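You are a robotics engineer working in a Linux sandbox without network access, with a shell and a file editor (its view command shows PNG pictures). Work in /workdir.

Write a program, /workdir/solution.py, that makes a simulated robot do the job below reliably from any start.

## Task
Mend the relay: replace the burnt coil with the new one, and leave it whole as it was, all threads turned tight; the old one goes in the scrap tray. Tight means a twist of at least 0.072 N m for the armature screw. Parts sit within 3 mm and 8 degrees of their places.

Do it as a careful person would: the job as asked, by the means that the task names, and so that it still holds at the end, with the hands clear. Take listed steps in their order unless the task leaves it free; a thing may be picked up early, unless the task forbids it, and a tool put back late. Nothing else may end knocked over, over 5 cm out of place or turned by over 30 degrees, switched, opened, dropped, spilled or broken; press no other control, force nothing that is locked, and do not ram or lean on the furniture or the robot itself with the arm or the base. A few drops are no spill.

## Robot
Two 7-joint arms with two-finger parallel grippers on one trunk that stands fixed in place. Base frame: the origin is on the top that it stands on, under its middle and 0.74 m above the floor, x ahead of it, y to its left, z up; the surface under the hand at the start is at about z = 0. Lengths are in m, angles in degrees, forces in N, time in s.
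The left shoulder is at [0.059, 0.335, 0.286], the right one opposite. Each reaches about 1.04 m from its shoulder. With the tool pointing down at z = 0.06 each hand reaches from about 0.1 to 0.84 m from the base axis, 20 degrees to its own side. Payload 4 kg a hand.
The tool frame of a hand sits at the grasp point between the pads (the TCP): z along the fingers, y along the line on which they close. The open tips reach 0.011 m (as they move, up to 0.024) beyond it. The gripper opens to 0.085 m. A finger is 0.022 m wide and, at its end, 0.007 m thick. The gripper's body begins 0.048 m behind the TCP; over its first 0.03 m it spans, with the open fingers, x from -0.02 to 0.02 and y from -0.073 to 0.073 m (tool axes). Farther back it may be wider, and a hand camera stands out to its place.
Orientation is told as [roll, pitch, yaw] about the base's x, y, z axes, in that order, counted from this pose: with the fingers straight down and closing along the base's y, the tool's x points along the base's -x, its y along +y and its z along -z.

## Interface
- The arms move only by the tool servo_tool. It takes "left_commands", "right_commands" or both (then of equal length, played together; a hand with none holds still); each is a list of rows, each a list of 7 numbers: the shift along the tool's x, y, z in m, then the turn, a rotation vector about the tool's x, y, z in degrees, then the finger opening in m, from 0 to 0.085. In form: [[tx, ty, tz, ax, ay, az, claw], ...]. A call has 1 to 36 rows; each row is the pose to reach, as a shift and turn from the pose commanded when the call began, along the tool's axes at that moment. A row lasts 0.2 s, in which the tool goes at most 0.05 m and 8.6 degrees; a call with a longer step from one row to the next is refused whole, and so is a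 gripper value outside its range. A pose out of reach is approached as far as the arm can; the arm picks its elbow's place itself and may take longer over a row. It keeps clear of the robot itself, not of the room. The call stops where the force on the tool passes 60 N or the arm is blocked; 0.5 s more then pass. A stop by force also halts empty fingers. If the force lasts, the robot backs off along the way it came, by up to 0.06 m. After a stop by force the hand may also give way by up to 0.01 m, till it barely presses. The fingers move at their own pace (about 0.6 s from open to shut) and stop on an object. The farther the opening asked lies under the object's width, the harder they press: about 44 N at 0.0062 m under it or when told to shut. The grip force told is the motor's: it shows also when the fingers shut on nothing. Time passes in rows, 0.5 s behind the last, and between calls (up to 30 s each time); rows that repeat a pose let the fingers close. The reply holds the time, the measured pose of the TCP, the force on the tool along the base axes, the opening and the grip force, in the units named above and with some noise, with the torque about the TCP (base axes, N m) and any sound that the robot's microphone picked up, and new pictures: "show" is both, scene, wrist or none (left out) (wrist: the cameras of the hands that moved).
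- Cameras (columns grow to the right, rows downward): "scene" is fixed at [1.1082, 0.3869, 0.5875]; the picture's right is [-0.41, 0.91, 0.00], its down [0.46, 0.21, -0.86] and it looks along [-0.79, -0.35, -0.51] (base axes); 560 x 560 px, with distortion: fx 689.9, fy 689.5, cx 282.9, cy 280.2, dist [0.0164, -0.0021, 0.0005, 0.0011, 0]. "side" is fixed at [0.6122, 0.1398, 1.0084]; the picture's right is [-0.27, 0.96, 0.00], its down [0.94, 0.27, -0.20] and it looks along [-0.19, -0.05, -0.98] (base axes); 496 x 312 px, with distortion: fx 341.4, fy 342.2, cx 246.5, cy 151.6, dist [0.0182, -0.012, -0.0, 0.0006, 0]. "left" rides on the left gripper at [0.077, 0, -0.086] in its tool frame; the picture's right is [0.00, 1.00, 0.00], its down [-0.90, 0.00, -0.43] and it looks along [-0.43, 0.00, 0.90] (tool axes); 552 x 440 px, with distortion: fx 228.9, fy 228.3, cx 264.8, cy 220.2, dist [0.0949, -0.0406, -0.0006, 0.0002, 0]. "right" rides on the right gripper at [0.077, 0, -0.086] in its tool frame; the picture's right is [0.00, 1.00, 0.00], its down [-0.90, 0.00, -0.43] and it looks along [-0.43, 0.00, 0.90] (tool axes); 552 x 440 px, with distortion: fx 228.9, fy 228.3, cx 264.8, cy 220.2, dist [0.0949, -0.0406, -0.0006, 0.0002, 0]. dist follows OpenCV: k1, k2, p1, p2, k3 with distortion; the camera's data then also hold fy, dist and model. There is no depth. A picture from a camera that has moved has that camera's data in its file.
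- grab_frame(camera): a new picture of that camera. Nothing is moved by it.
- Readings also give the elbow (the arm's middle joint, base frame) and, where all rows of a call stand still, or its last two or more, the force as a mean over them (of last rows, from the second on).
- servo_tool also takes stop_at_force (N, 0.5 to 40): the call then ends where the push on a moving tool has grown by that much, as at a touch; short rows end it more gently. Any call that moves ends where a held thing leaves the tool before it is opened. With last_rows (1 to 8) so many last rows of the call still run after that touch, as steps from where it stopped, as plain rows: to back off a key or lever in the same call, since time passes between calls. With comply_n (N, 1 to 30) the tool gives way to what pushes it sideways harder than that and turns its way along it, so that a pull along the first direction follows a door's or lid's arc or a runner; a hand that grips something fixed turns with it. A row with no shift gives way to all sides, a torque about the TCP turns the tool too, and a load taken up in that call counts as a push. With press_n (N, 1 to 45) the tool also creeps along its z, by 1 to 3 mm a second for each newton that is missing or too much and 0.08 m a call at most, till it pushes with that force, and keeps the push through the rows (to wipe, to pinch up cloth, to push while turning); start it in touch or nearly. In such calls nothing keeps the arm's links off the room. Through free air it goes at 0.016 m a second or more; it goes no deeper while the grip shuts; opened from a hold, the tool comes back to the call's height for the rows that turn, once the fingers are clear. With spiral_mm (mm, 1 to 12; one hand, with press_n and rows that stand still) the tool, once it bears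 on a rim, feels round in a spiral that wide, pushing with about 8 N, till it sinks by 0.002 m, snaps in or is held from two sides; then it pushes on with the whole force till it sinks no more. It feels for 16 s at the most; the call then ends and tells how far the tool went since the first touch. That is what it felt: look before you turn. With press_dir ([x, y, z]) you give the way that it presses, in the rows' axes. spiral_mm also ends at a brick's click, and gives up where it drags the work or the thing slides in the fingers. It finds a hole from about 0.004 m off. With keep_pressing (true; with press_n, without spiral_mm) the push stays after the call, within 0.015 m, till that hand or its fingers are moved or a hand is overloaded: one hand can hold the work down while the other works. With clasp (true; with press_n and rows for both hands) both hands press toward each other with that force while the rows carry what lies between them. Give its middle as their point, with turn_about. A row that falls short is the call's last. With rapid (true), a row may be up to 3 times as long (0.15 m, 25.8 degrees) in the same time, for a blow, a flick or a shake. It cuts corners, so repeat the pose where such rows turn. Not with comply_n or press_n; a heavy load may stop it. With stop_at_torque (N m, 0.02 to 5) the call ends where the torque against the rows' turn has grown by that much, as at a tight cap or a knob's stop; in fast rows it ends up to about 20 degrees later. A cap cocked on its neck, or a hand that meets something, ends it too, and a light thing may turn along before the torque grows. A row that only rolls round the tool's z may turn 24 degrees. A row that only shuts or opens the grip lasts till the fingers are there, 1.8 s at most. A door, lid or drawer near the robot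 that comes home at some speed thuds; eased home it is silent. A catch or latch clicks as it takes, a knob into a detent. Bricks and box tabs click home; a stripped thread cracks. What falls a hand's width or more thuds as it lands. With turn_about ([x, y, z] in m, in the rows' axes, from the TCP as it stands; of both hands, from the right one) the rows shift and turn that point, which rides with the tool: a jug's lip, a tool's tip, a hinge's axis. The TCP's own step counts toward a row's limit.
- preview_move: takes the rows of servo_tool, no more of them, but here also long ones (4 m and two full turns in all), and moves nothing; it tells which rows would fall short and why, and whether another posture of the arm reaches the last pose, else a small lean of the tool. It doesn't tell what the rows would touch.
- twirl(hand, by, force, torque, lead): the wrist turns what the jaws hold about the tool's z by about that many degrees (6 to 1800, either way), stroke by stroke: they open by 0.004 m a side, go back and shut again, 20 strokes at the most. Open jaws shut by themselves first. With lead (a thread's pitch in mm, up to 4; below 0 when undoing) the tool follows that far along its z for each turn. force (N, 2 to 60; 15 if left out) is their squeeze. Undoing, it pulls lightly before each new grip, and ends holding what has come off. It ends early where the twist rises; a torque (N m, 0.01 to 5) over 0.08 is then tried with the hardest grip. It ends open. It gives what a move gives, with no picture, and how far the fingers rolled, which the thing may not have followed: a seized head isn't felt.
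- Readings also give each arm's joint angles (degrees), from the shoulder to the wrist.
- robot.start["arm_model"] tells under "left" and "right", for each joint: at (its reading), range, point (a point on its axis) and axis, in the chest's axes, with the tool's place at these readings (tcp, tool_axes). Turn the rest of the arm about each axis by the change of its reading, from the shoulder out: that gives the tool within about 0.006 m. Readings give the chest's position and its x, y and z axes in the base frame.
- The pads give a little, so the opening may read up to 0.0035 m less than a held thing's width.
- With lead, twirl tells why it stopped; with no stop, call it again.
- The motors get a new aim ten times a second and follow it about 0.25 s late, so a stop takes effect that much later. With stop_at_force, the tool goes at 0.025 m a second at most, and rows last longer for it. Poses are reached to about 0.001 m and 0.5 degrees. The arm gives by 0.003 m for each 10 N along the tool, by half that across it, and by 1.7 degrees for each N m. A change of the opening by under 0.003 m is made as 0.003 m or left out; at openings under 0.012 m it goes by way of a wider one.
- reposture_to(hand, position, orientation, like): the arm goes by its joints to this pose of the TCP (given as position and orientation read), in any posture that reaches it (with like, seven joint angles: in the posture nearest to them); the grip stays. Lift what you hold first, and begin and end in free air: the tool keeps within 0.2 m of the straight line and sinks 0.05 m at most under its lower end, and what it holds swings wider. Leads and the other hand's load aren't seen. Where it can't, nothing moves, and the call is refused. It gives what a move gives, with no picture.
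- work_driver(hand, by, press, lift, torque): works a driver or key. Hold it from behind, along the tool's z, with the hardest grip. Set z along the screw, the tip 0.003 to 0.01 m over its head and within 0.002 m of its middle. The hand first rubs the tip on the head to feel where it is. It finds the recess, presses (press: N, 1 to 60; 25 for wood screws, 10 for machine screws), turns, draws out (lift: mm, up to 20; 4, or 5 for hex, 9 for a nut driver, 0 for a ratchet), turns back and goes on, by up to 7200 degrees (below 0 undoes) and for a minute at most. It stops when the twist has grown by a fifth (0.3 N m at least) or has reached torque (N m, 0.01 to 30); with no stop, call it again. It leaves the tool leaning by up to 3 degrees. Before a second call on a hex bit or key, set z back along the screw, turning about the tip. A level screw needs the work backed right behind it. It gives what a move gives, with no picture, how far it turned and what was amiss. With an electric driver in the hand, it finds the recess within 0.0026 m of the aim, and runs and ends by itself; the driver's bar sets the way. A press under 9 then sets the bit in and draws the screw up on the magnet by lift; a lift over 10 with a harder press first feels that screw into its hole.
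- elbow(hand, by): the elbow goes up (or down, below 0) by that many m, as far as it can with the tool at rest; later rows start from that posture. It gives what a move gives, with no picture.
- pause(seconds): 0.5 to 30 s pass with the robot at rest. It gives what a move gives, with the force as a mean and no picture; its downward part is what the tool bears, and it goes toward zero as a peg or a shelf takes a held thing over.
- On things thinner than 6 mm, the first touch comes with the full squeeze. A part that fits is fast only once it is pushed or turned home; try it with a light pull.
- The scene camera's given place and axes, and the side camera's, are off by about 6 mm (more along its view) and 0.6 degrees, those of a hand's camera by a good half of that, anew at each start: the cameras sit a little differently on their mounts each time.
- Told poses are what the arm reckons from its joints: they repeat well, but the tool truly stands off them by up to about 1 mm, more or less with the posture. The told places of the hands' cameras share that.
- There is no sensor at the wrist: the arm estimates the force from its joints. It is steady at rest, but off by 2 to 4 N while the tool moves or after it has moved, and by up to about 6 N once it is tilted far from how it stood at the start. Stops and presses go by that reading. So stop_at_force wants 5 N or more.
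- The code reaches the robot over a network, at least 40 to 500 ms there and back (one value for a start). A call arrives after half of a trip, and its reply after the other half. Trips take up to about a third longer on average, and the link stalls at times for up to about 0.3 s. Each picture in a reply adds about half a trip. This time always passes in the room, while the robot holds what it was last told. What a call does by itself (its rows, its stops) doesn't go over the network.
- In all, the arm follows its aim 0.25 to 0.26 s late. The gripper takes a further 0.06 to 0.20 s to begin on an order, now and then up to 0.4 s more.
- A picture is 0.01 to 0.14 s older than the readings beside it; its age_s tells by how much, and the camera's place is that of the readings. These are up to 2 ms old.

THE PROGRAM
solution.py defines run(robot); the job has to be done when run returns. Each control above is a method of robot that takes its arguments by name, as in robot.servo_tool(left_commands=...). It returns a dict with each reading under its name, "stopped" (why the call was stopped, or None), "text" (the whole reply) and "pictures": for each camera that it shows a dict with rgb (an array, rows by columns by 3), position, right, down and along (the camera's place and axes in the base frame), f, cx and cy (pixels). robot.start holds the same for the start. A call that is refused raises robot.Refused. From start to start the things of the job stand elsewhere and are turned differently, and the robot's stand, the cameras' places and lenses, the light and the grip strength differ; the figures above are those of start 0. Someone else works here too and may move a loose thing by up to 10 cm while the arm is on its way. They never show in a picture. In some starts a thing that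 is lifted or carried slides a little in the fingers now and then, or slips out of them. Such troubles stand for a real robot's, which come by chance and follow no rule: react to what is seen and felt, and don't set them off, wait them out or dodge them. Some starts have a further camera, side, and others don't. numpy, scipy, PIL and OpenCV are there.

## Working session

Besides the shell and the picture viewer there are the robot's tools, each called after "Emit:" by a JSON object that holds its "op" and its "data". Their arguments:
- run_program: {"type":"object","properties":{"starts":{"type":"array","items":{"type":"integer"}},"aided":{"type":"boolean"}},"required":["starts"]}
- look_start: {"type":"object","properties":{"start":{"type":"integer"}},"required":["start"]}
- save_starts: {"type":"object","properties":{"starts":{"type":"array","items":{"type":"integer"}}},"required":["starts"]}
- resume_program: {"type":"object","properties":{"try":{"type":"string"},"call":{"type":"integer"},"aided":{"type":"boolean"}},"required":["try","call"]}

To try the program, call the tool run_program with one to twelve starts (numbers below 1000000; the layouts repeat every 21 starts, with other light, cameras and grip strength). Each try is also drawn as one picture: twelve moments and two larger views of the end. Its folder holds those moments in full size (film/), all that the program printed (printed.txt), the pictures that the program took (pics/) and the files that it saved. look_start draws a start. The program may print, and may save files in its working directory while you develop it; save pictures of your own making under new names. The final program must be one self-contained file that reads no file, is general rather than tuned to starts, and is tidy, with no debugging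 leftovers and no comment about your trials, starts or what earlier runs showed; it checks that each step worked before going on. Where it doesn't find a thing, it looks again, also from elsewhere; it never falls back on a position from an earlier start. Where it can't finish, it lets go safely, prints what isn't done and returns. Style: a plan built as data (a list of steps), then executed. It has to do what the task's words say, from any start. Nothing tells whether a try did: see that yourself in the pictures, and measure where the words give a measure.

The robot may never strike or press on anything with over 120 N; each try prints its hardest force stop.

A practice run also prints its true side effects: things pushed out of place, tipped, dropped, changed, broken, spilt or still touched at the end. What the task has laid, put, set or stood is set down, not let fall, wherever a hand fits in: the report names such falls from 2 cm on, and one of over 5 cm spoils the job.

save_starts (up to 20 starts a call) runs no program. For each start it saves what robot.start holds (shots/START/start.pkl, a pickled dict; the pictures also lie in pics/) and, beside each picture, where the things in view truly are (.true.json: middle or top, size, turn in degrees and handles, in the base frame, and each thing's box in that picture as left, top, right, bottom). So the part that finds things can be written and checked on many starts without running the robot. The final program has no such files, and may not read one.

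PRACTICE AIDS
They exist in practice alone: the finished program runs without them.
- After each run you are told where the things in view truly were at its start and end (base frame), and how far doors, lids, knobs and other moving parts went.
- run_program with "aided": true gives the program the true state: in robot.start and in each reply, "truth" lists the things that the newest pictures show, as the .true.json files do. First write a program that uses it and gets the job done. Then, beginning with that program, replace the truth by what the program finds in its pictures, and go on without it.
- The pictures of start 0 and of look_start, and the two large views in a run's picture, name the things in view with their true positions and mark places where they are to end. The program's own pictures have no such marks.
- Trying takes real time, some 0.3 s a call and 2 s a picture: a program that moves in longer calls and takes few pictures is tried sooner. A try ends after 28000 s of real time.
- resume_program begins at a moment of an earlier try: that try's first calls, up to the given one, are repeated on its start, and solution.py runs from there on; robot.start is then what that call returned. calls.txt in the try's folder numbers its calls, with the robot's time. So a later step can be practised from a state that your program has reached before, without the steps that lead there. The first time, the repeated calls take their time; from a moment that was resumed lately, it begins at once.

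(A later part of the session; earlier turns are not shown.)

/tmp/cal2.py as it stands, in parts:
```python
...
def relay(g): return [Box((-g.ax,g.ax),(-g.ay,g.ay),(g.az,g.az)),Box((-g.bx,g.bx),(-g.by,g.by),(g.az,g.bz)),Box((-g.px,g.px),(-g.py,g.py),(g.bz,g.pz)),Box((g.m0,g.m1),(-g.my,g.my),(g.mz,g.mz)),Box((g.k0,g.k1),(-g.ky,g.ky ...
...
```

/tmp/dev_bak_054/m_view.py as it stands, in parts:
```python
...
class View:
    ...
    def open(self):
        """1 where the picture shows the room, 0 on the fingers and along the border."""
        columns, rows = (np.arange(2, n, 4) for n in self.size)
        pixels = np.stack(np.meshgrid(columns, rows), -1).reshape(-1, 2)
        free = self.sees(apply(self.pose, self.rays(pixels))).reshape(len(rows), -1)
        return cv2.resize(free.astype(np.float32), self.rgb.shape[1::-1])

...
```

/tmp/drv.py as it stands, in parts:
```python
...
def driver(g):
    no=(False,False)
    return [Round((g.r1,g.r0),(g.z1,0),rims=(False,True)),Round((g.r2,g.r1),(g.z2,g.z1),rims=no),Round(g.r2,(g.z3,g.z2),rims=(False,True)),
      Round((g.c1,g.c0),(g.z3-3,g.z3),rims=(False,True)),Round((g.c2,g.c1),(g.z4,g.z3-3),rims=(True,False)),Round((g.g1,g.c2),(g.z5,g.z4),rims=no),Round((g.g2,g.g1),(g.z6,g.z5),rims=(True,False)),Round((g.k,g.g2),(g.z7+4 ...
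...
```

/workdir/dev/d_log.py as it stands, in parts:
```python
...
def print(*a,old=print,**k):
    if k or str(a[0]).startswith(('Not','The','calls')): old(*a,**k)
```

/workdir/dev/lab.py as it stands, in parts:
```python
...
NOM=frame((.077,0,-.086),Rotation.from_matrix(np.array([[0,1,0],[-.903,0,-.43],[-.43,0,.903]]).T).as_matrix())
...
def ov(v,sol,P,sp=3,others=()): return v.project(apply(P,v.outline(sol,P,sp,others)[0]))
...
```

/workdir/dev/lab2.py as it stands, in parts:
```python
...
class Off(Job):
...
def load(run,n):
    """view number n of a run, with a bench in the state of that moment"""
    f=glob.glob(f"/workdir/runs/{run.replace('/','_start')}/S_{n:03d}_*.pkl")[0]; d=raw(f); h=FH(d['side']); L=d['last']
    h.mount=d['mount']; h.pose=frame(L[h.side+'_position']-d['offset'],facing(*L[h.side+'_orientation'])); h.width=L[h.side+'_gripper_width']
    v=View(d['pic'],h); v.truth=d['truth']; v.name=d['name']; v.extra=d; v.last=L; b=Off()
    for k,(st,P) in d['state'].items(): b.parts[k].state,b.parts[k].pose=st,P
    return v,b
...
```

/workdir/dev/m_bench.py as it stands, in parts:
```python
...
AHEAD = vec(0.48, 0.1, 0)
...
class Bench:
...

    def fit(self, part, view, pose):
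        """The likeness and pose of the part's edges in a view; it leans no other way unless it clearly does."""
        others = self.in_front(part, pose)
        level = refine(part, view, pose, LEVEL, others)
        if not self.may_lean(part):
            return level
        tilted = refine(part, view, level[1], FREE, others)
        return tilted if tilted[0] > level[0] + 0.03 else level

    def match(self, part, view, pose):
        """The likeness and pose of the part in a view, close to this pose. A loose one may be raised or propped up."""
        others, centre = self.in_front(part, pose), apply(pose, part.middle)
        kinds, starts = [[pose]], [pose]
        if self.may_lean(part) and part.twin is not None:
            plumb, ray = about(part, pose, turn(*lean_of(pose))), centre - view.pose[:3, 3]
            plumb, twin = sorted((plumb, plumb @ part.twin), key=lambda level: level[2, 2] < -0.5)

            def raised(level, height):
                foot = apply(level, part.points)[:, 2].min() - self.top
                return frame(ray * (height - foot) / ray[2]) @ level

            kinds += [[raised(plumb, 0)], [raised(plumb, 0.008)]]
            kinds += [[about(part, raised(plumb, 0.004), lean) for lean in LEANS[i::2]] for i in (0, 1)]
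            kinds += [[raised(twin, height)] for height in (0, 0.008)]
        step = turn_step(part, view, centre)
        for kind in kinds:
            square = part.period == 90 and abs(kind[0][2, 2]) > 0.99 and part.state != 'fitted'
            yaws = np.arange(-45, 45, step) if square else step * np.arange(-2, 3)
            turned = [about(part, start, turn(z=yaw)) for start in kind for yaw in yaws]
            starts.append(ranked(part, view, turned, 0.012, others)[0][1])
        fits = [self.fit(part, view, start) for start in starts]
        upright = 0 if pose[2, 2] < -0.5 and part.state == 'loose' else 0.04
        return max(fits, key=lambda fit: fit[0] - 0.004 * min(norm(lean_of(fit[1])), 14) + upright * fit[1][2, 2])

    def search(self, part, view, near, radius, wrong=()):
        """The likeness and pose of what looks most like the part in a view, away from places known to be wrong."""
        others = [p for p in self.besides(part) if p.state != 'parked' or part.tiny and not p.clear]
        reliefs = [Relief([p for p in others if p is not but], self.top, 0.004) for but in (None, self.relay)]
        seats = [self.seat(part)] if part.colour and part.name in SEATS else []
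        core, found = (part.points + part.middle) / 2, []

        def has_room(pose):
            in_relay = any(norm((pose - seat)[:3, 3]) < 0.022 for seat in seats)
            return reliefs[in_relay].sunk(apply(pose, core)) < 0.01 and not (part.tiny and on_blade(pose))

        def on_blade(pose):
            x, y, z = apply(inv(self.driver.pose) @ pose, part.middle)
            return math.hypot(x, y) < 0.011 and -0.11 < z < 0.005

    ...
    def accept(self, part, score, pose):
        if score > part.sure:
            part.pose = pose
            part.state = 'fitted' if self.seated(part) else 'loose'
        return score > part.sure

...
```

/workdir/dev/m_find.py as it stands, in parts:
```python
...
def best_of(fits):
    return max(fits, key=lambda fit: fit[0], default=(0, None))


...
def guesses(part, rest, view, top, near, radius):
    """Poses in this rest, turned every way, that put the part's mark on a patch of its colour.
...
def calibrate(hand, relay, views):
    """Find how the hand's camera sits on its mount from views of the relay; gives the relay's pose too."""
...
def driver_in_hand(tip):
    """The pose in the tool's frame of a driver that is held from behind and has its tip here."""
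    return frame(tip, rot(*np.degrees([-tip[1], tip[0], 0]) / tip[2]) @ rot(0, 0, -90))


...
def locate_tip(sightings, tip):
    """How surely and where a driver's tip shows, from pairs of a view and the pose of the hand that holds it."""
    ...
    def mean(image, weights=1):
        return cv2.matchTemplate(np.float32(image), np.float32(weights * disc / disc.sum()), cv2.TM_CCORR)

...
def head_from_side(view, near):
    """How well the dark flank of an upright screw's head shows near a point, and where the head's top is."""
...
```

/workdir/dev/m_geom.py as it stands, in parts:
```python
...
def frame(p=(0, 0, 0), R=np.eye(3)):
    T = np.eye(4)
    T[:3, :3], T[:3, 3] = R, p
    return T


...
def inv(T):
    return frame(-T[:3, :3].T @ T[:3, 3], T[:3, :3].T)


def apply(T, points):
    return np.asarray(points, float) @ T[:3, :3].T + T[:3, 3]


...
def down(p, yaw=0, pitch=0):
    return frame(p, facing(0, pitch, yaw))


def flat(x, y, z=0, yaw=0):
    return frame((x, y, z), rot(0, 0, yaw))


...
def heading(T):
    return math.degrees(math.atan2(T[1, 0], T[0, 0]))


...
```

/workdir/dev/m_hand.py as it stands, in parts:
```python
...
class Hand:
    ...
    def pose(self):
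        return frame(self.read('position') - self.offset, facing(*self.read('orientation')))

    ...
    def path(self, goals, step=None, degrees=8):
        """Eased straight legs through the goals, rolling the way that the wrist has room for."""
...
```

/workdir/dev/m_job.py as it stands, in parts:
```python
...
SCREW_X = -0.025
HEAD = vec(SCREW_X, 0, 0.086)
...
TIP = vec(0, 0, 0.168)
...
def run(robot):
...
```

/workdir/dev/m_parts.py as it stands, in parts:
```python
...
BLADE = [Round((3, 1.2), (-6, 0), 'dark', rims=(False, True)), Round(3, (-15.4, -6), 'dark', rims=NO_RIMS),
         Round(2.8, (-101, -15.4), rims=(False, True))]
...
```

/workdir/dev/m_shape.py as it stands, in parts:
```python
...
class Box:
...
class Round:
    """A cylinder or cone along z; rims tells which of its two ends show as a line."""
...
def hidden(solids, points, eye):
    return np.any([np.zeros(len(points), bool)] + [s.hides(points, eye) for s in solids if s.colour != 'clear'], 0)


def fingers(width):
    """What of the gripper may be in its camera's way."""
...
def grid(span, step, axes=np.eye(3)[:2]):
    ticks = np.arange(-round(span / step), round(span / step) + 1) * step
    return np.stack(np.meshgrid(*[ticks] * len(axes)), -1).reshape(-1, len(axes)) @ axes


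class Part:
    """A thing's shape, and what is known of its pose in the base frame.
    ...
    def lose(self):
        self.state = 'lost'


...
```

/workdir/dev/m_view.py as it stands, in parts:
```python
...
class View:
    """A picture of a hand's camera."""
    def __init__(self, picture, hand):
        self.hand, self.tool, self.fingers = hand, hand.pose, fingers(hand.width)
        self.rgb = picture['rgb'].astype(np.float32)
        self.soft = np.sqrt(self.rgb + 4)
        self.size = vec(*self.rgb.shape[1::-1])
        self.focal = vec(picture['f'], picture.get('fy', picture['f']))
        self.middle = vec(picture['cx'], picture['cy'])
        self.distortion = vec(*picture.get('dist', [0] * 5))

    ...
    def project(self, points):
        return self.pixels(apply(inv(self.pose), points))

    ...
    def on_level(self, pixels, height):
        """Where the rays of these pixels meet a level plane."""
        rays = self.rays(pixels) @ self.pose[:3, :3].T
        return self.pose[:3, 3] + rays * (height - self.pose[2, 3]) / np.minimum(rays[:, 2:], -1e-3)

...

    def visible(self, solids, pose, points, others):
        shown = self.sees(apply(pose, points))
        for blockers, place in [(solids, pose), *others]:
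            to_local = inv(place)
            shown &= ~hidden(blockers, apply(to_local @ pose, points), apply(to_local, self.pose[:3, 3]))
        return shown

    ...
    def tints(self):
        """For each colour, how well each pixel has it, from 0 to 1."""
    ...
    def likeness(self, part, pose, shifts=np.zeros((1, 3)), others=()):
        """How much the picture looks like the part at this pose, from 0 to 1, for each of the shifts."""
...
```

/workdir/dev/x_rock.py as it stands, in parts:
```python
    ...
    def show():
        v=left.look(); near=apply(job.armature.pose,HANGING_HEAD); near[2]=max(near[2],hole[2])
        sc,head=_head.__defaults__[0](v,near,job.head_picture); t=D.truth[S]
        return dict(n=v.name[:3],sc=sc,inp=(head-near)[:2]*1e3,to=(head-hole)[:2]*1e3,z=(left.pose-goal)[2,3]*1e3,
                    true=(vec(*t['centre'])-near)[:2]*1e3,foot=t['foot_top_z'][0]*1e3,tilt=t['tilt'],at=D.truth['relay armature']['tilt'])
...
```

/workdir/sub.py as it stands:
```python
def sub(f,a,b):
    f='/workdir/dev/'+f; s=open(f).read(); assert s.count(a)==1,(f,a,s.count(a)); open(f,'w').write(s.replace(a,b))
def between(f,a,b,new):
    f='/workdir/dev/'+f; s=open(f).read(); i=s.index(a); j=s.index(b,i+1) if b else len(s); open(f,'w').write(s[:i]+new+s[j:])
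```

View /tmp/m150.png

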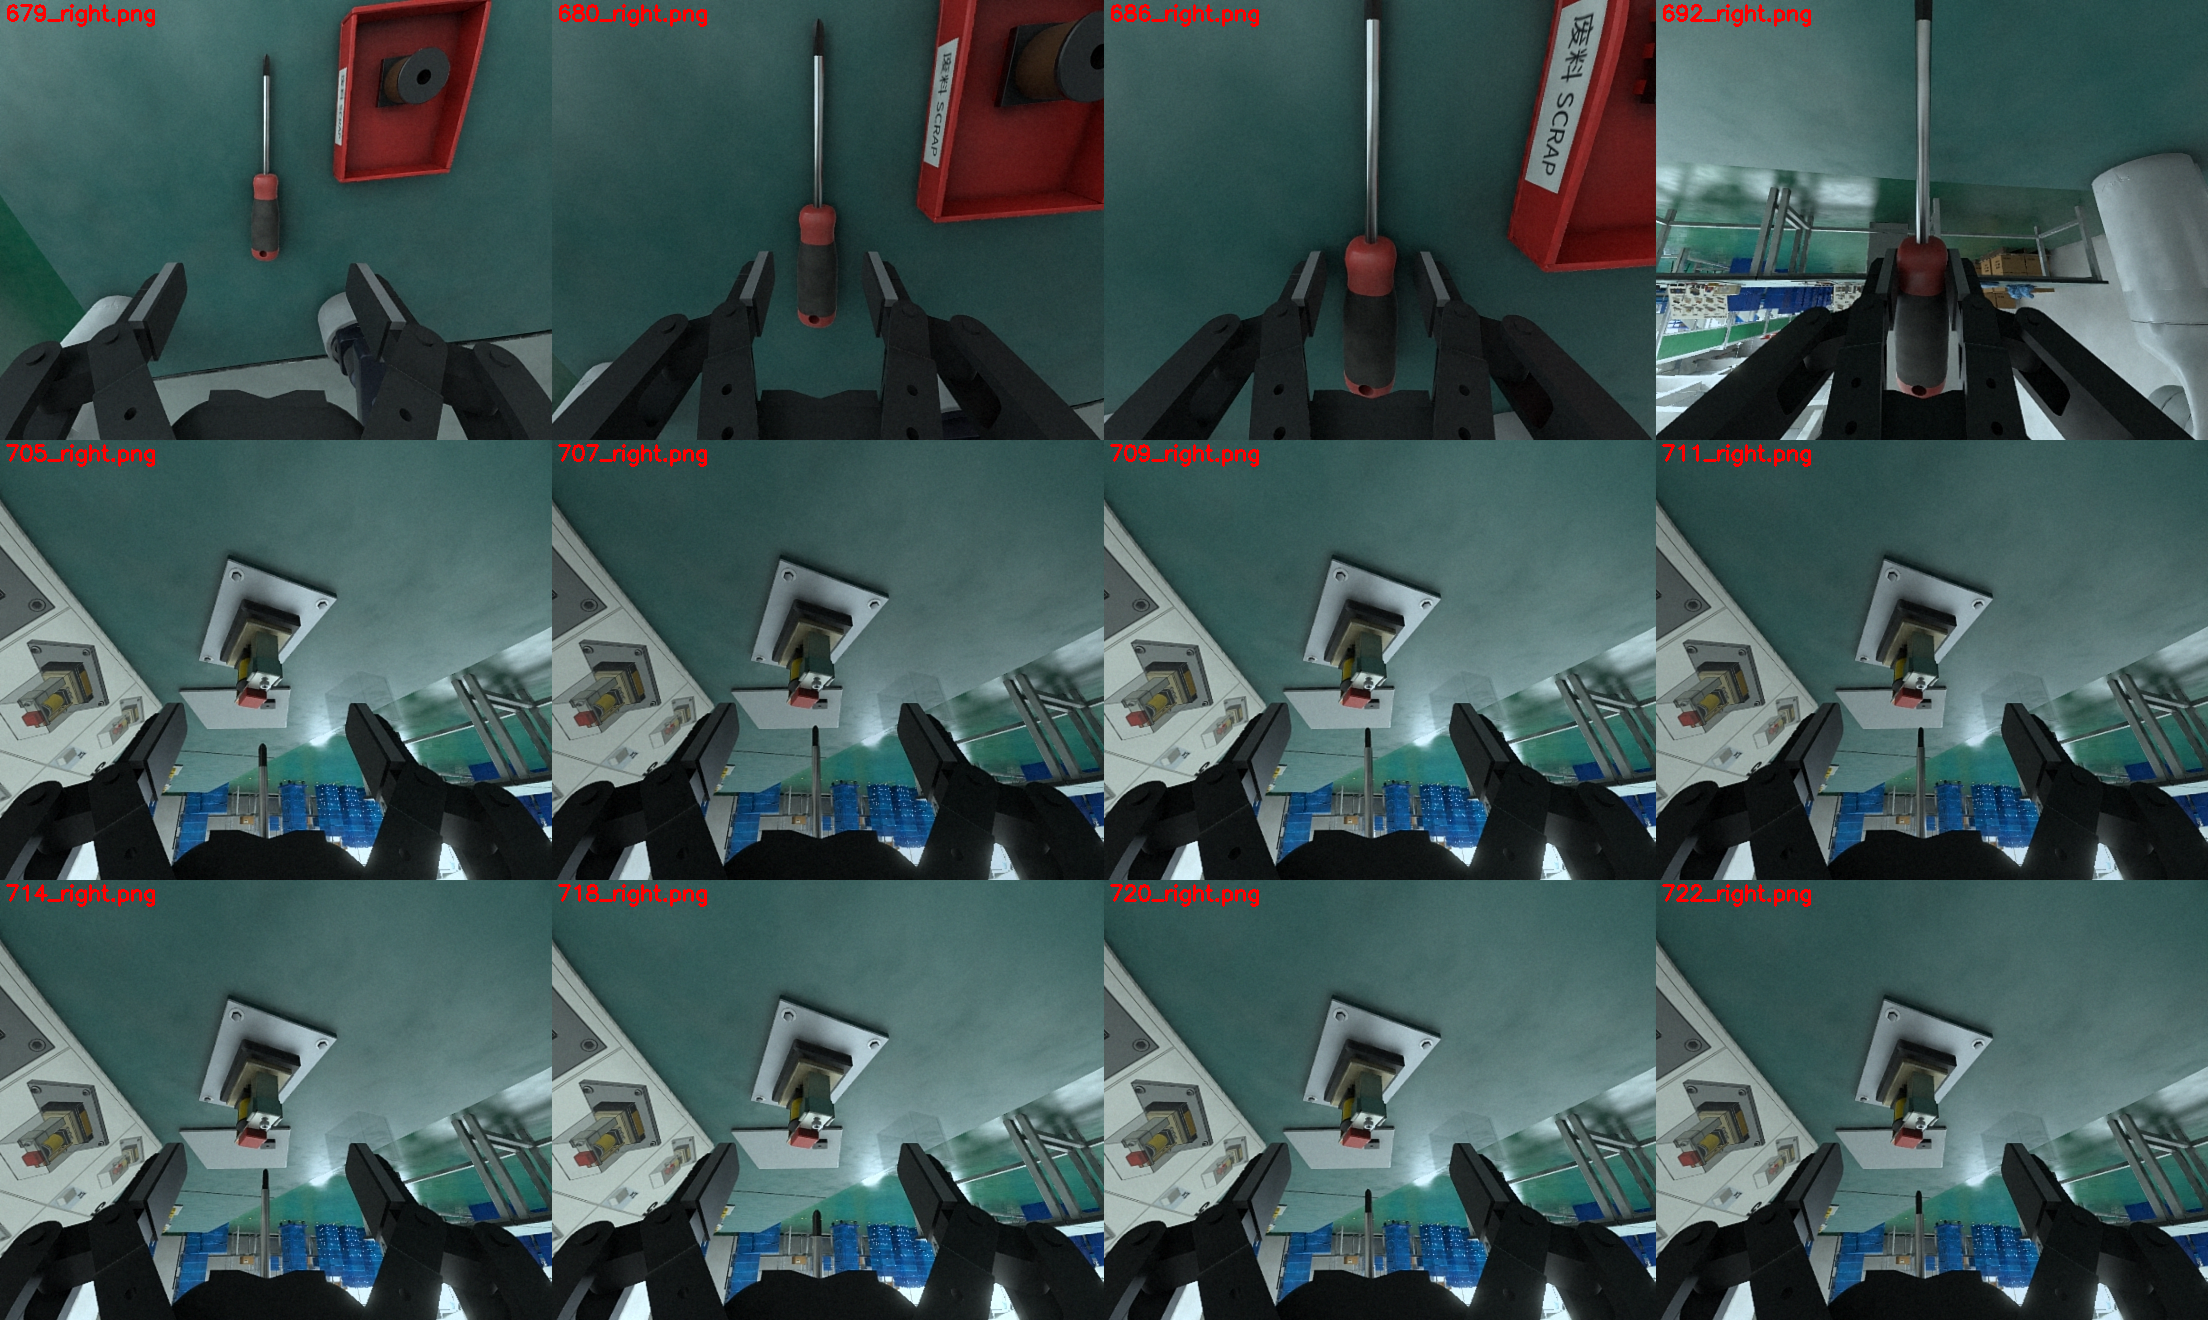

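```bash
cd /workdir && cat > dev/lab3.py <<'E'
from lab2 import *
import json
class PH:
    def __init__(s,side): s.side=side; s.mount=NOM.copy(); s.offset=np.zeros(3)
class Rep:
    """a clean run rebuilt from its saved pictures"""
    def __init__(s,run):
        s.dir=f"/workdir/runs/{run.replace('/','_start')}/pics"; s.h={k:PH(k) for k in('left','right')}; s.b=Off()
        s.ns={k:sorted(int(os.path.basename(f).split('_')[0]) for f in glob.glob(f'{s.dir}/*_{k}.png'))[1:] for k in s.h}
        f=f'{s.dir}/../rep.pkl'
        if not os.path.exists(f):
            b=s.b; L=s.ns['left']; ov=[s.view('left',n) for n in L[:3]]
            b.relay.lose(); b.accept(b.relay,*best_of(b.search(b.relay,v,AHEAD,.6) for v in ov))
            R=s.ns['right'][:5]; L2=[n for n in L if n<R[0]][-5:]
            for ns in(L[3:8],L2): sc,b.relay.pose=calibrate(s.h['left'],b.relay,[s.view('left',n) for n in ns])
            sc2,p=calibrate(s.h['right'],b.relay,[s.view('right',n) for n in R]); s.h['right'].offset=(p-b.relay.pose)[:3,3]
            pickle.dump((b.relay.pose,{k:(h.mount,h.offset) for k,h in s.h.items()},sc,sc2),open(f,'wb'))
        s.b.relay.pose,hs,*s.scores=pickle.load(open(f,'rb')); s.b.relay.state='loose'
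        for k,(m,o) in hs.items(): s.h[k].mount,s.h[k].offset=m,o
    def view(s,side,n,width=.085):
        p=json.load(open(f'{s.dir}/{n:03d}_{side}.json')); p['rgb']=cv2.imread(f'{s.dir}/{n:03d}_{side}.png')[...,::-1]; h=s.h[side]
        C=frame(p['position']-h.offset,Rotation.from_matrix(np.array([p[k] for k in('right','down','along')]).T).as_matrix())
        h.pose=C@inv(NOM); h.width=width; v=View(p,h); v.name=f'{n}{side[0]}'; return v
E
cat > /tmp/t150.py <<'E'
from lab3 import *
r=Rep('083/150'); b=r.b; print(r.scores,b.relay.pose[:3,3],heading(b.relay.pose),r.h['right'].offset); print(r.ns['right'])
near=apply(b.relay.pose,HEAD)
first=r.ns['right'][9]; v=r.view('right',first); sc,head=head_from_side(v,near); we=(head-near)*(1,1,0); print(first,sc,we*1e3)
def over(tip,h,roll): return b.relay.pose@down((SCREW_X,0,h),roll)@frame(-tip)
def peek(n): v=r.view('right',n); v.tool=frame(-we)@v.tool; return v
tip=TIP; items=[]
for ns in((705,707,709,711),(718,720,722,724),(743,745,747,750)):
    for h,rolls,nn in((.125,(112,),ns[:1]),(.112,(65,150,235),ns[1:])):
        S=[(peek(n),over(tip,h,ro)) for n,ro in zip(nn,rolls)]
        sc,t=locate_tip(S,tip); print(nn,round(sc,2),(t-TIP)*1e3)
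        shaft = Part('shaft', BLADE[:2] + [Round(2.8, (-55, -15.4), rims=(False, True))])
        print('  prof',[(dz,round(float(np.mean([v.likeness(shaft,tool@driver_in_hand(TIP+(0,0,dz/1e3)),grid(.002,.001)).max() for v,tool in S])),2)) for dz in range(-9,40,3)])
        v,tool=S[-1]; items.append((v,[ov(v,shaft.solids,tool@driver_in_hand(t))],(215,230,315,400)))
        if sc>.24: tip=t
show(items,6,500)
E
./py /tmp/t150.py
```

```text
[np.float64(0.7829527454394671), np.float64(0.7158666592253748)] [ 0.55  0.07 -0.  ] 0.23299001406743985 [-0. -0.  0.]
[54, 55, 56, 58, 59, 63, 64, 71, 77, 94, 97, 99, 101, 105, 113, 122, 131, 134, 137, 139, 141, 144, 151, 160, 169, 178, 186, 193, 202, 210, 218, 221, 223, 226, 228, 232, 241, 249, 258, 266, 274, 292, 297, 679, 680, 686, 692, 705, 707, 709, 711, 714, 718, 720, 722, 724, 743, 745, 747, 750, 769, 771, 773, 775, 795, 797, 799, 801, 820, 822, 824, 827, 844, 846, 848, 850, 869, 871, 873, 875, 893, 895, 897, 899, 921, 922, 926, 929, 934, 938, 939, 946, 952, 965, 967, 969, 971, 973, 981, 987, 996, 999, 1001, 1003, 1005, 1010, 1018, 1024, 1032, 1035, 1037, 1039, 1041, 1045, 1051, 1056, 1061, 1069, 1077, 1085, 1093, 1102, 1109, 1118, 1132, 1141]
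94 0.95775014 [ 0.27 -0.65 -0.  ]
(705,) 0.22 [  0.59  -2.12 -13.41]
  prof [(-9, 0.27), (-6, 0.24), (-3, 0.16), (0, 0.11), (3, 0.1), (6, 0.09), (9, 0.09), (12, 0.09), (15, 0.09), (18, 0.1), (21, 0.14), (24, 0.15), (27, 0.16), (30, 0.2), (33, 0.21), (36, 0.21), (39, 0.18)]
(707, 709, 711) 0.27 [-0.1  -0.12 17.78]
  prof [(-9, 0.33), (-6, 0.26), (-3, 0.19), (0, 0.13), (3, 0.13), (6, 0.18), (9, 0.23), (12, 0.26), (15, 0.29), (18, 0.35), (21, 0.35), (24, 0.35), (27, 0.33), (30, 0.28), (33, 0.25), (36, 0.18), (39, 0.15)]
(718,) 0.04 [-5.15 -1.62 11.87]
  prof [(-9, 0.18), (-6, 0.15), (-3, 0.07), (0, 0.03), (3, 0.06), (6, 0.06), (9, 0.06), (12, 0.04), (15, 0.04), (18, 0.05), (21, 0.04), (24, 0.03), (27, 0.02), (30, 0.03), (33, 0.04), (36, 0.04), (39, 0.04)]
(720, 722, 724) 0.07 [-0.38 -0.22 12.3 ]
  prof [(-9, 0.22), (-6, 0.17), (-3, 0.14), (0, 0.1), (3, 0.1), (6, 0.09), (9, 0.08), (12, 0.07), (15, 0.07), (18, 0.08), (21, 0.08), (24, 0.11), (27, 0.13), (30, 0.14), (33, 0.15), (36, 0.16), (39, 0.15)]
(743,) 0.03 [-5.16 -2.64 11.89]
  prof [(-9, 0.18), (-6, 0.17), (-3, 0.06), (0, 0.05), (3, 0.05), (6, 0.04), (9, 0.06), (12, 0.05), (15, 0.03), (18, 0.03), (21, 0.04), (24, 0.04), (27, 0.02), (30, 0.03), (33, 0.04), (36, 0.05), (39, 0.04)]
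(745, 747, 750) 0.09 [-0.48 -0.29 34.8 ]
  prof [(-9, 0.23), (-6, 0.17), (-3, 0.13), (0, 0.09), (3, 0.1), (6, 0.09), (9, 0.08), (12, 0.08), (15, 0.08), (18, 0.08), (21, 0.08), (24, 0.13), (27, 0.14), (30, 0.15), (33, 0.18), (36, 0.17), (39, 0.15)]
```

View /workdir/m.png

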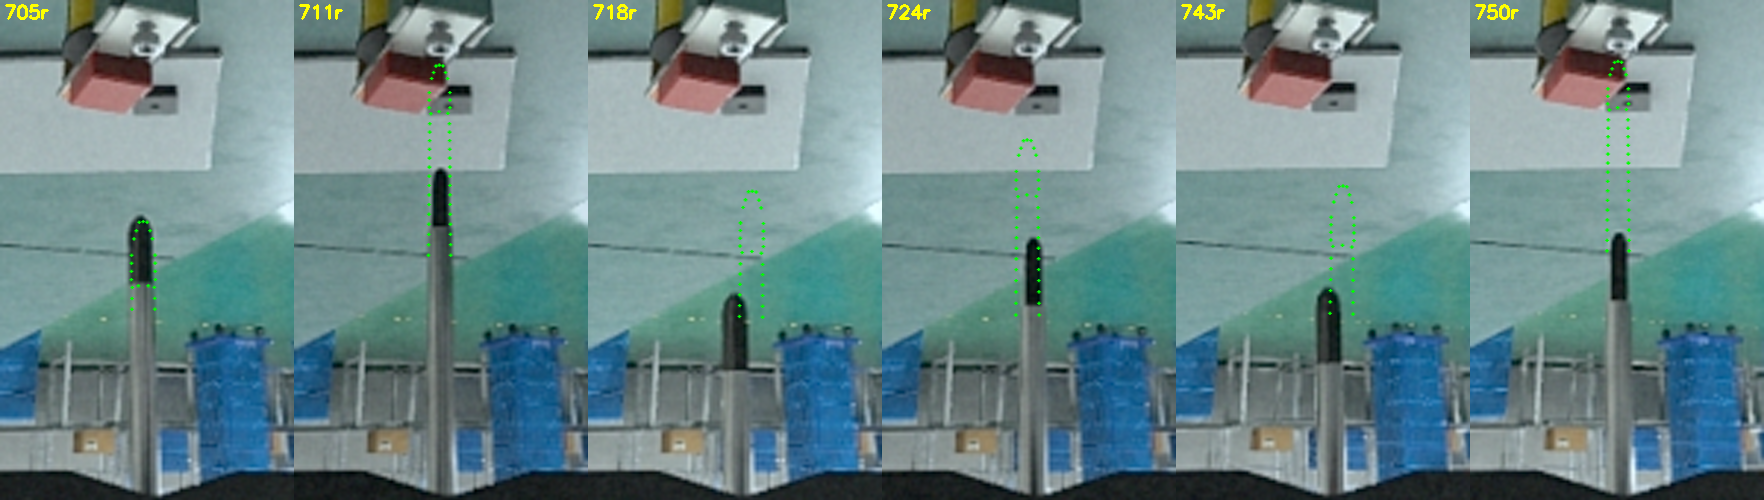

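```bash
cd /workdir && sed -n '/^class Box/,$p' dev/m_shape.py; cat > /tmp/t157.py <<'E'
from lab3 import *
r=Rep('083/157'); b=r.b; print(r.scores,b.relay.pose[:3,3],heading(b.relay.pose)); s=b.screw
b.driver.pose=flat(.2,.1,0)@b.driver.rests[0]; b.driver.state='parked'
items=[]
for n in(519,523,527,529,531,533,535,537):
    v=r.view('left',n); near=apply(b.relay.pose,(0,.1,0))
    g=guesses(s,s.rests[0],v,b.top,near,.15); pts=np.unique(np.round([apply(inv(b.relay.pose)@p,s.middle)[:2]*1e3 for p in g]),axis=0) if g else []
    sc,p=b.search(s,v,near,.15); print(n,[tuple(map(int,q)) for q in pts],round(sc,2),None if p is None else apply(inv(b.relay.pose)@p,s.middle)*1e3)
    c=v.project(apply(b.relay.pose,[(0,.06,0)]))[0].astype(int); box=(max(c[0]-90,0),max(c[1]-90,0),c[0]+90,c[1]+90)
    ys,xs=np.nonzero(v.tints['steel']>.5); items.append((v,[np.c_[xs,ys]],box))
show(items,4,540,dot=8)
E
./py /tmp/t157.py
```

```text
class Box:
    def __init__(self, x, y, z, colour=None):
        self.low, self.high = np.array([x, y, z], float).T / 1000
        self.colour = colour

    def edges(self, eye, gap):
        """Points on the edges that face the eye, and the edges' directions."""
        points, ways = [], []
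        for a, b, c in ((0, 1, 2), (1, 2, 0), (2, 0, 1)):
            count = int((self.high[a] - self.low[a]) / gap + 0.3)
            for i, u in ((-1, self.low[b]), (1, self.high[b])):
                for j, w in ((-1, self.low[c]), (1, self.high[c])):
                    if i * (eye[b] - u) > 0 or j * (eye[c] - w) > 0 or self.colour == 'clear':
                        p = np.zeros((count, 3))
                        p[:, a], p[:, b], p[:, c] = spread(self.low[a], self.high[a], count), u, w
                        points.append(p)
                        ways.append(np.tile(np.eye(3)[a], (count, 1)))
        return np.vstack(points or [np.zeros((0, 3))]), np.vstack(ways or [np.zeros((0, 3))])

    def skin(self, gap):
        ticks = [np.r_[a, spread(a, b, max(1, int((b - a) / gap))), b] for a, b in zip(self.low, self.high)]
        grid = np.stack(np.meshgrid(*ticks), -1).reshape(-1, 3)
        return grid[((grid == self.low) | (grid == self.high)).sum(1) == 1]

    def hides(self, points, eye):
        way = eye - points + 1e-12
        a, b = (self.low + 2e-5 - points) / way, (self.high - 2e-5 - points) / way
        return np.maximum(np.minimum(a, b).max(1), 0) < np.minimum(np.maximum(a, b).min(1), 1)


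class Underside(Box):
    """A flat face that shows from well below only, and then is all that shows of its part."""

    def faces(self, eye):
        return eye[2] < -0.6 * norm(eye)

    def edges(self, eye, gap):
        return super().edges(eye, gap) if self.faces(eye) else (np.zeros((0, 3)),) * 2

    def hides(self, points, eye):
        over = (points[:, :2] > self.low[:2] - 0.001) & (points[:, :2] < self.high[:2] + 0.001)
        return over.all(1) & (points[:, 2] > self.high[2] + 0.001) & self.faces(eye)


class Round:
    """A cylinder or cone along z; rims tells which of its two ends show as a line."""

    def __init__(self, radius, z, colour=None, at=(0, 0), rims=(True, True)):
        self.radius, self.z, self.at = np.ones(2) * radius / 1000, vec(*z) / 1000, vec(*at) / 1000
        self.colour, self.rims = colour, rims
        self.low = vec(*(self.at - self.radius.max()), self.z[0])
        self.high = vec(*(self.at + self.radius.max()), self.z[1])

    def ring(self, radius, z, gap):
        angle = np.linspace(0, 2 * np.pi, max(6, int(2 * np.pi * radius / gap)), endpoint=False)
        out = np.c_[np.cos(angle), np.sin(angle), 0 * angle]
        return vec(*self.at, z) + radius * out, np.cross((0, 0, 1), out)

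    def edges(self, eye, gap):
        parts = [self.ring(r, z, gap) for r, z, shown in zip(self.radius, self.z, self.rims) if shown]
        side = eye[:2] - self.at
        slope = (self.radius[1] - self.radius[0]) / (self.z[1] - self.z[0])
        graze = (self.radius[0] + slope * (eye[2] - self.z[0])) / max(norm(side), 1e-9)
        for sign in (-1, 1) if abs(graze) < 0.9 else ():
            angle = math.atan2(side[1], side[0]) + sign * math.acos(graze)
            a, b = np.c_[self.at + np.outer(self.radius, (math.cos(angle), math.sin(angle))), self.z]
            u = spread(0, 1, int(norm(b - a) / gap + 0.3))
            parts.append((a + np.outer(u, b - a), np.tile((b - a) / norm(b - a), (len(u), 1))))
        return tuple(np.vstack([np.zeros((0, 3))] + [part[i] for part in parts]) for i in (0, 1))

    def skin(self, gap):
        u = spread(0, 1, max(1, int((self.z[1] - self.z[0]) / gap)))
        rings = list(zip(np.interp(u, (0, 1), self.radius), np.interp(u, (0, 1), self.z)))
        rings += [(0.65 * r, z) for r, z in zip(self.radius, self.z)]
        return np.vstack([self.ring(r, z, gap)[0] for r, z in rings])

    def hides(self, points, eye):
        way, q = eye - points + 1e-12, points[:, :2] - self.at
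        slope = (self.radius[1] - self.radius[0]) / (self.z[1] - self.z[0])
        r, dr = self.radius[0] - 2e-5 + slope * (points[:, 2] - self.z[0]), slope * way[:, 2]
        u, v = ((z - points[:, 2]) / way[:, 2] for z in self.z + (2e-5, -2e-5))
        first, last = np.maximum(np.minimum(u, v), 0), np.minimum(np.maximum(u, v), 1)
        a = (way[:, :2] ** 2).sum(1) - dr * dr
        b = (q * way[:, :2]).sum(1) - r * dr
        c = (q * q).sum(1) - r * r
        nearest = np.clip(-b / np.where(abs(a) < 1e-12, 1e-12, a), first, last)
        return (first < last) & np.any([a * t * t + 2 * b * t + c < 0 for t in (first, nearest, last)], 0)


def spread(low, high, count):
    return low + (high - low) * (np.arange(count) + 1) / (count + 1)


def hidden(solids, points, eye):
    return np.any([np.zeros(len(points), bool)] + [s.hides(points, eye) for s in solids if s.colour != 'clear'], 0)


def fingers(width):
    """What of the gripper may be in its camera's way."""
    half, tip = 500 * width, 22 - 14 * (width / 0.085) ** 2
    solids = [Box((-40, 30), (-45, 45), (-80, -50))]
    for s in (-1, 1):
        solids.append(Box((-12, 12), sorted((s * (half - 0.3), s * (half + 10))), (tip - 40, tip + 1)))
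        solids.append(Box((-21, 21), sorted((s * (half + 1), s * 75)), (-70, tip - 33)))
    return solids


def hand_points(width):
    """Points all over the gripper, its camera and the wrist."""
    boxes = fingers(width)[1:] + [Box((-35, 35), (-42, 42), (-130, -75)), Box((58, 96), (-22, 22), (-108, -70))]
    corners = [corner for box in boxes for corner in itertools.product(*zip(box.low, box.high))]
    return np.vstack([corners, Round(48, (-300, -130)).skin(0.03), *(box.skin(0.015) for box in boxes)])


def grid(span, step, axes=np.eye(3)[:2]):
    ticks = np.arange(-round(span / step), round(span / step) + 1) * step
    return np.stack(np.meshgrid(*[ticks] * len(axes)), -1).reshape(-1, len(axes)) @ axes


class Part:
    """A thing's shape, and what is known of its pose in the base frame.

    solids show in pictures and unseen ones only take up room. mark is the colour, middle and size
    of the patch that gives it away, period the turn after which it looks the same, faint the
    strength of its edges, sure the likeness that counts as seeing it, rests its poses on a level
    top, the proper one first, and twin the turn end for end after which it looks nearly the same.
    Its state is lost, loose (found as it happens to lie), parked (put on the bare table), held or
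    fitted (in the relay).
    """

    def __init__(self, name, solids, unseen=(), mark=None, period=360, faint=1.0, sure=0.42, rests=(STILL,), twin=None):
        self.name, self.solids, self.unseen = name, solids, unseen
        self.period, self.faint, self.sure, self.rests, self.twin = period, faint, sure, rests, twin
        self.colour, self.mark, self.patch = (mark[0], vec(*mark[1]) / 1000, mark[2] / 1000) if mark else (None,) * 3
        bulk = [*solids, *unseen]
        self.low, self.high = np.min([s.low for s in bulk], 0), np.max([s.high for s in bulk], 0)
        self.middle = (self.low + self.high) / 2
        self.points = np.vstack([s.skin(0.009) for s in bulk])
        self.clear, self.tiny, self.paint = solids[0].colour == 'clear', norm(self.high - self.low) < 0.02, {}
        for s in solids:
            if s.colour and not self.clear:
                skin = s.skin(0.12 * norm(s.high - s.low))
                self.paint[s.colour] = np.vstack([self.paint.get(s.colour, skin[:0]), skin])
        self.pose = None
        self.state = 'lost'

    @property
    def centre(self):
        return apply(self.pose, self.middle)

    def lose(self):
        self.state = 'lost'


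class Relief:
    """The heights of some parts on the table, grown sideways by a margin."""

    def __init__(self, parts, top, margin):
        heights = np.full((400, 400), top, np.float32)
        for part in parts:
            points = apply(part.pose, part.points)
            np.maximum.at(heights, self.cells(points), points[:, 2])
        disc = cv2.getStructuringElement(cv2.MORPH_ELLIPSE, [2 * round(margin / 0.004) + 1] * 2)
        self.heights = cv2.dilate(heights, disc)

    @staticmethod
    def cells(points):
        return tuple(np.clip((points[:, :2] + (0.3, 0.7)) / 0.004, 0, 399).astype(int).T)

    def sunk(self, points):
        """How deep the deepest of these points lies under the relief."""
        return (self.heights[self.cells(points)] - points[:, 2]).max()
[np.float64(0.773054904533658), np.float64(0.8802579104701129)] [0.5  0.07 0.  ] 0.10447469292921673
519 [] 0 None
523 [] 0 None
527 [] 0 None
529 [] 0 None
531 [(104, 194), (104, 195), (104, 196), (104, 197), (105, 194), (105, 197), (106, 194), (106, 195), (106, 196), (106, 197)] 0.35 [102.92 195.1    3.29]
533 [] 0 None
535 [] 0 None
537 [] 0 None
```

View /workdir/m.png

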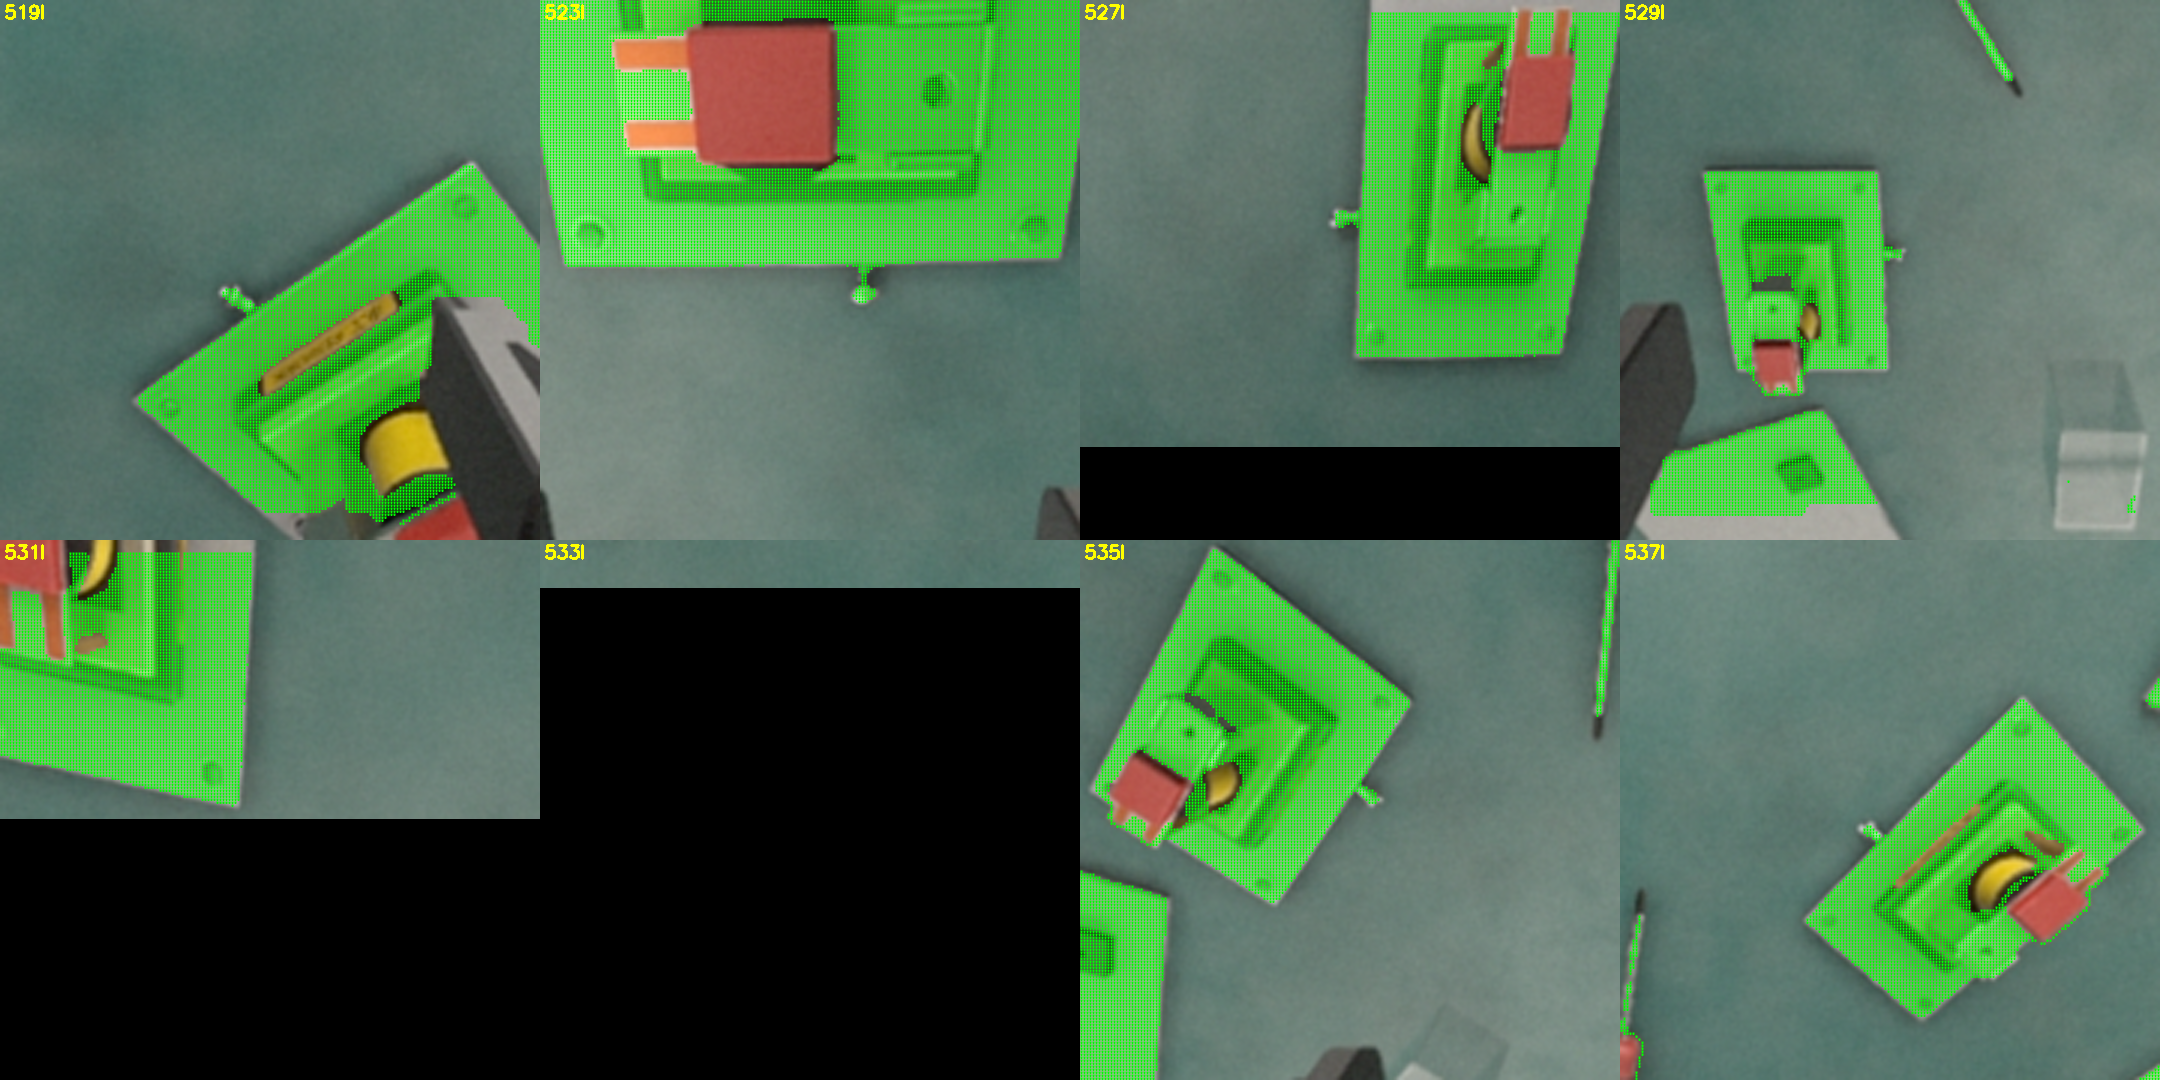

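```bash
cd /workdir && nproc && mkdir -p dev/v2 && cp dev/m_*.py dev/v2/ && cat > /tmp/e1.py <<'E'
from sub import *
sub('m_view.py',"""        self.hand, self.tool, self.fingers = hand, hand.pose, fingers(hand.width)
""","""        self.picture, self.hand, self.tool, self.fingers = picture, hand, hand.pose, fingers(hand.width)
""")
sub('m_view.py','''    def visible(self, solids, pose, points, others):
''','''    def without(self, solids, pose):
        """The view with a shape that stands on the table painted over in the colour that lies around it."""
        pixels = np.indices(self.rgb.shape[1::-1]).T
        table = apply(inv(pose), self.on_level(pixels, pose[2, 3]))
        inside = np.uint8(hidden(solids, table, apply(inv(pose), self.pose[:3, 3]))).reshape(pixels.shape[:2])
        around = self.rgb[cv2.dilate(inside, np.ones((7, 7))) > inside]
        if not len(around):
            return self
        view = View({**self.picture, 'rgb': np.where(inside[..., None], np.median(around, 0), self.rgb)}, self.hand)
        view.tool, view.fingers = self.tool, self.fingers
        return view

    def visible(self, solids, pose, points, others):
''')
sub('m_parts.py',"""TOP = [""","""FOOTING = [Box((-81.3, 81.3), (-56.4, 56.4), (-1, 7.5))]
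TOP = [""")
sub('m_bench.py','''    def fit(self, part, view, pose):
''','''    def view_for(self, part, view):
        """The screw is as grey as the relay's plate and may lie against it, so for the screw that is painted out."""
        return view.without(FOOTING, self.relay.pose) if part is self.screw else view

    def fit(self, part, view, pose):
''')
sub('m_bench.py',"""        kinds, starts = [[pose]], [pose]
""","""        view, kinds, starts = self.view_for(part, view), [[pose]], [pose]
""")
sub('m_bench.py',"""        core, found = (part.points + part.middle) / 2, []
""","""        view, core, found = self.view_for(part, view), (part.points + part.middle) / 2, []
""")
E
./py /tmp/e1.py; cat > /tmp/t157b.py <<'E'
from lab3 import *
r=Rep('083/157'); b=r.b; s=b.screw
b.driver.pose=flat(.2,.1,0)@b.driver.rests[0]; b.driver.state='parked'
items=[]
for n in(512,515,519,523,527,529,531,535,537,443,447,448):
    v=r.view('left',n); near=apply(b.relay.pose,(0,.1,0)); t=time.time()
    sc,p=b.search(s,v,near,.15); print(n,round(sc,2),None if p is None else (apply(inv(b.relay.pose)@p,s.middle)*1e3,round(heading(p@inv(s.rests[0]))),round(p[2,2],2)),round(time.time()-t,1))
    c=v.project(apply(b.relay.pose,[(-.015,.06,0)]))[0].astype(int); box=(max(c[0]-30,0),max(c[1]-30,0),c[0]+30,c[1]+30)
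    if p is not None and 0<c[0]<552 and 0<c[1]<440: items.append((b.view_for(s,v),[ov(v,s.solids,p,2)],box))
show(items,5,400,dot=18)
E
./py /tmp/t157b.py; ls -d runs/0[6-8]*/ | sed 's/_start.*//' | uniq -c | tr '\n' ' '; cat runs/0[78]*/log.txt | grep -c "  tip "
```

```text
2
512 0.65 (array([-17.52,  64.65,   6.5 ]), 165, np.float64(-1.0)) 1.7
515 0.69 (array([-17.9 ,  64.05,   3.29]), 90, np.float64(0.28)) 1.6
519 0.78 (array([-17.15,  62.65,   3.29]), 92, np.float64(0.28)) 0.9
523 0.67 (array([-16.17,  63.69,   3.29]), 75, np.float64(0.28)) 1.2
527 0.72 (array([-15.78,  63.07,   3.29]), 105, np.float64(0.28)) 0.8
529 0.63 (array([-15.99,  63.23,   3.29]), -150, np.float64(0.28)) 0.7
531 0.35 (array([102.92, 195.1 ,   3.29]), 165, np.float64(0.28)) 0.9
535 0.66 (array([-16.49,  62.52,   3.29]), -150, np.float64(0.28)) 0.7
537 0.72 (array([-16.17,  64.65,   6.5 ]), 150, np.float64(-1.0)) 0.8
443 0.75 (array([-16.8 ,  63.65,   3.29]), 104, np.float64(0.28)) 1.3
447 0 None 0.2
448 0.4 (array([132.98,  98.37,   3.29]), 16, np.float64(0.28)) 2.2
      1 runs/060       1 runs/061       1 runs/062       1 runs/063       1 runs/064       1 runs/065       1 runs/066       1 runs/067       1 runs/068       1 runs/069       1 runs/070       1 runs/071       1 runs/072       1 runs/073       1 runs/074      12 runs/075       1 runs/076       1 runs/077       1 runs/078      12 runs/079      12 runs/080      12 runs/081       8 runs/082      12 runs/083 137Traceback (most recent call last):
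  File "/tmp/t157b.py", line 10, in <module>
    show(items,5,400,dot=18)
    ~~~~^^^^^^^^^^^^^^^^^^^^
  File "/workdir/dev/lab.py", line 31, in show
    ims.append(im);L.append(v.name)
                            ^^^^^^
AttributeError: 'View' object has no attribute 'name'
```

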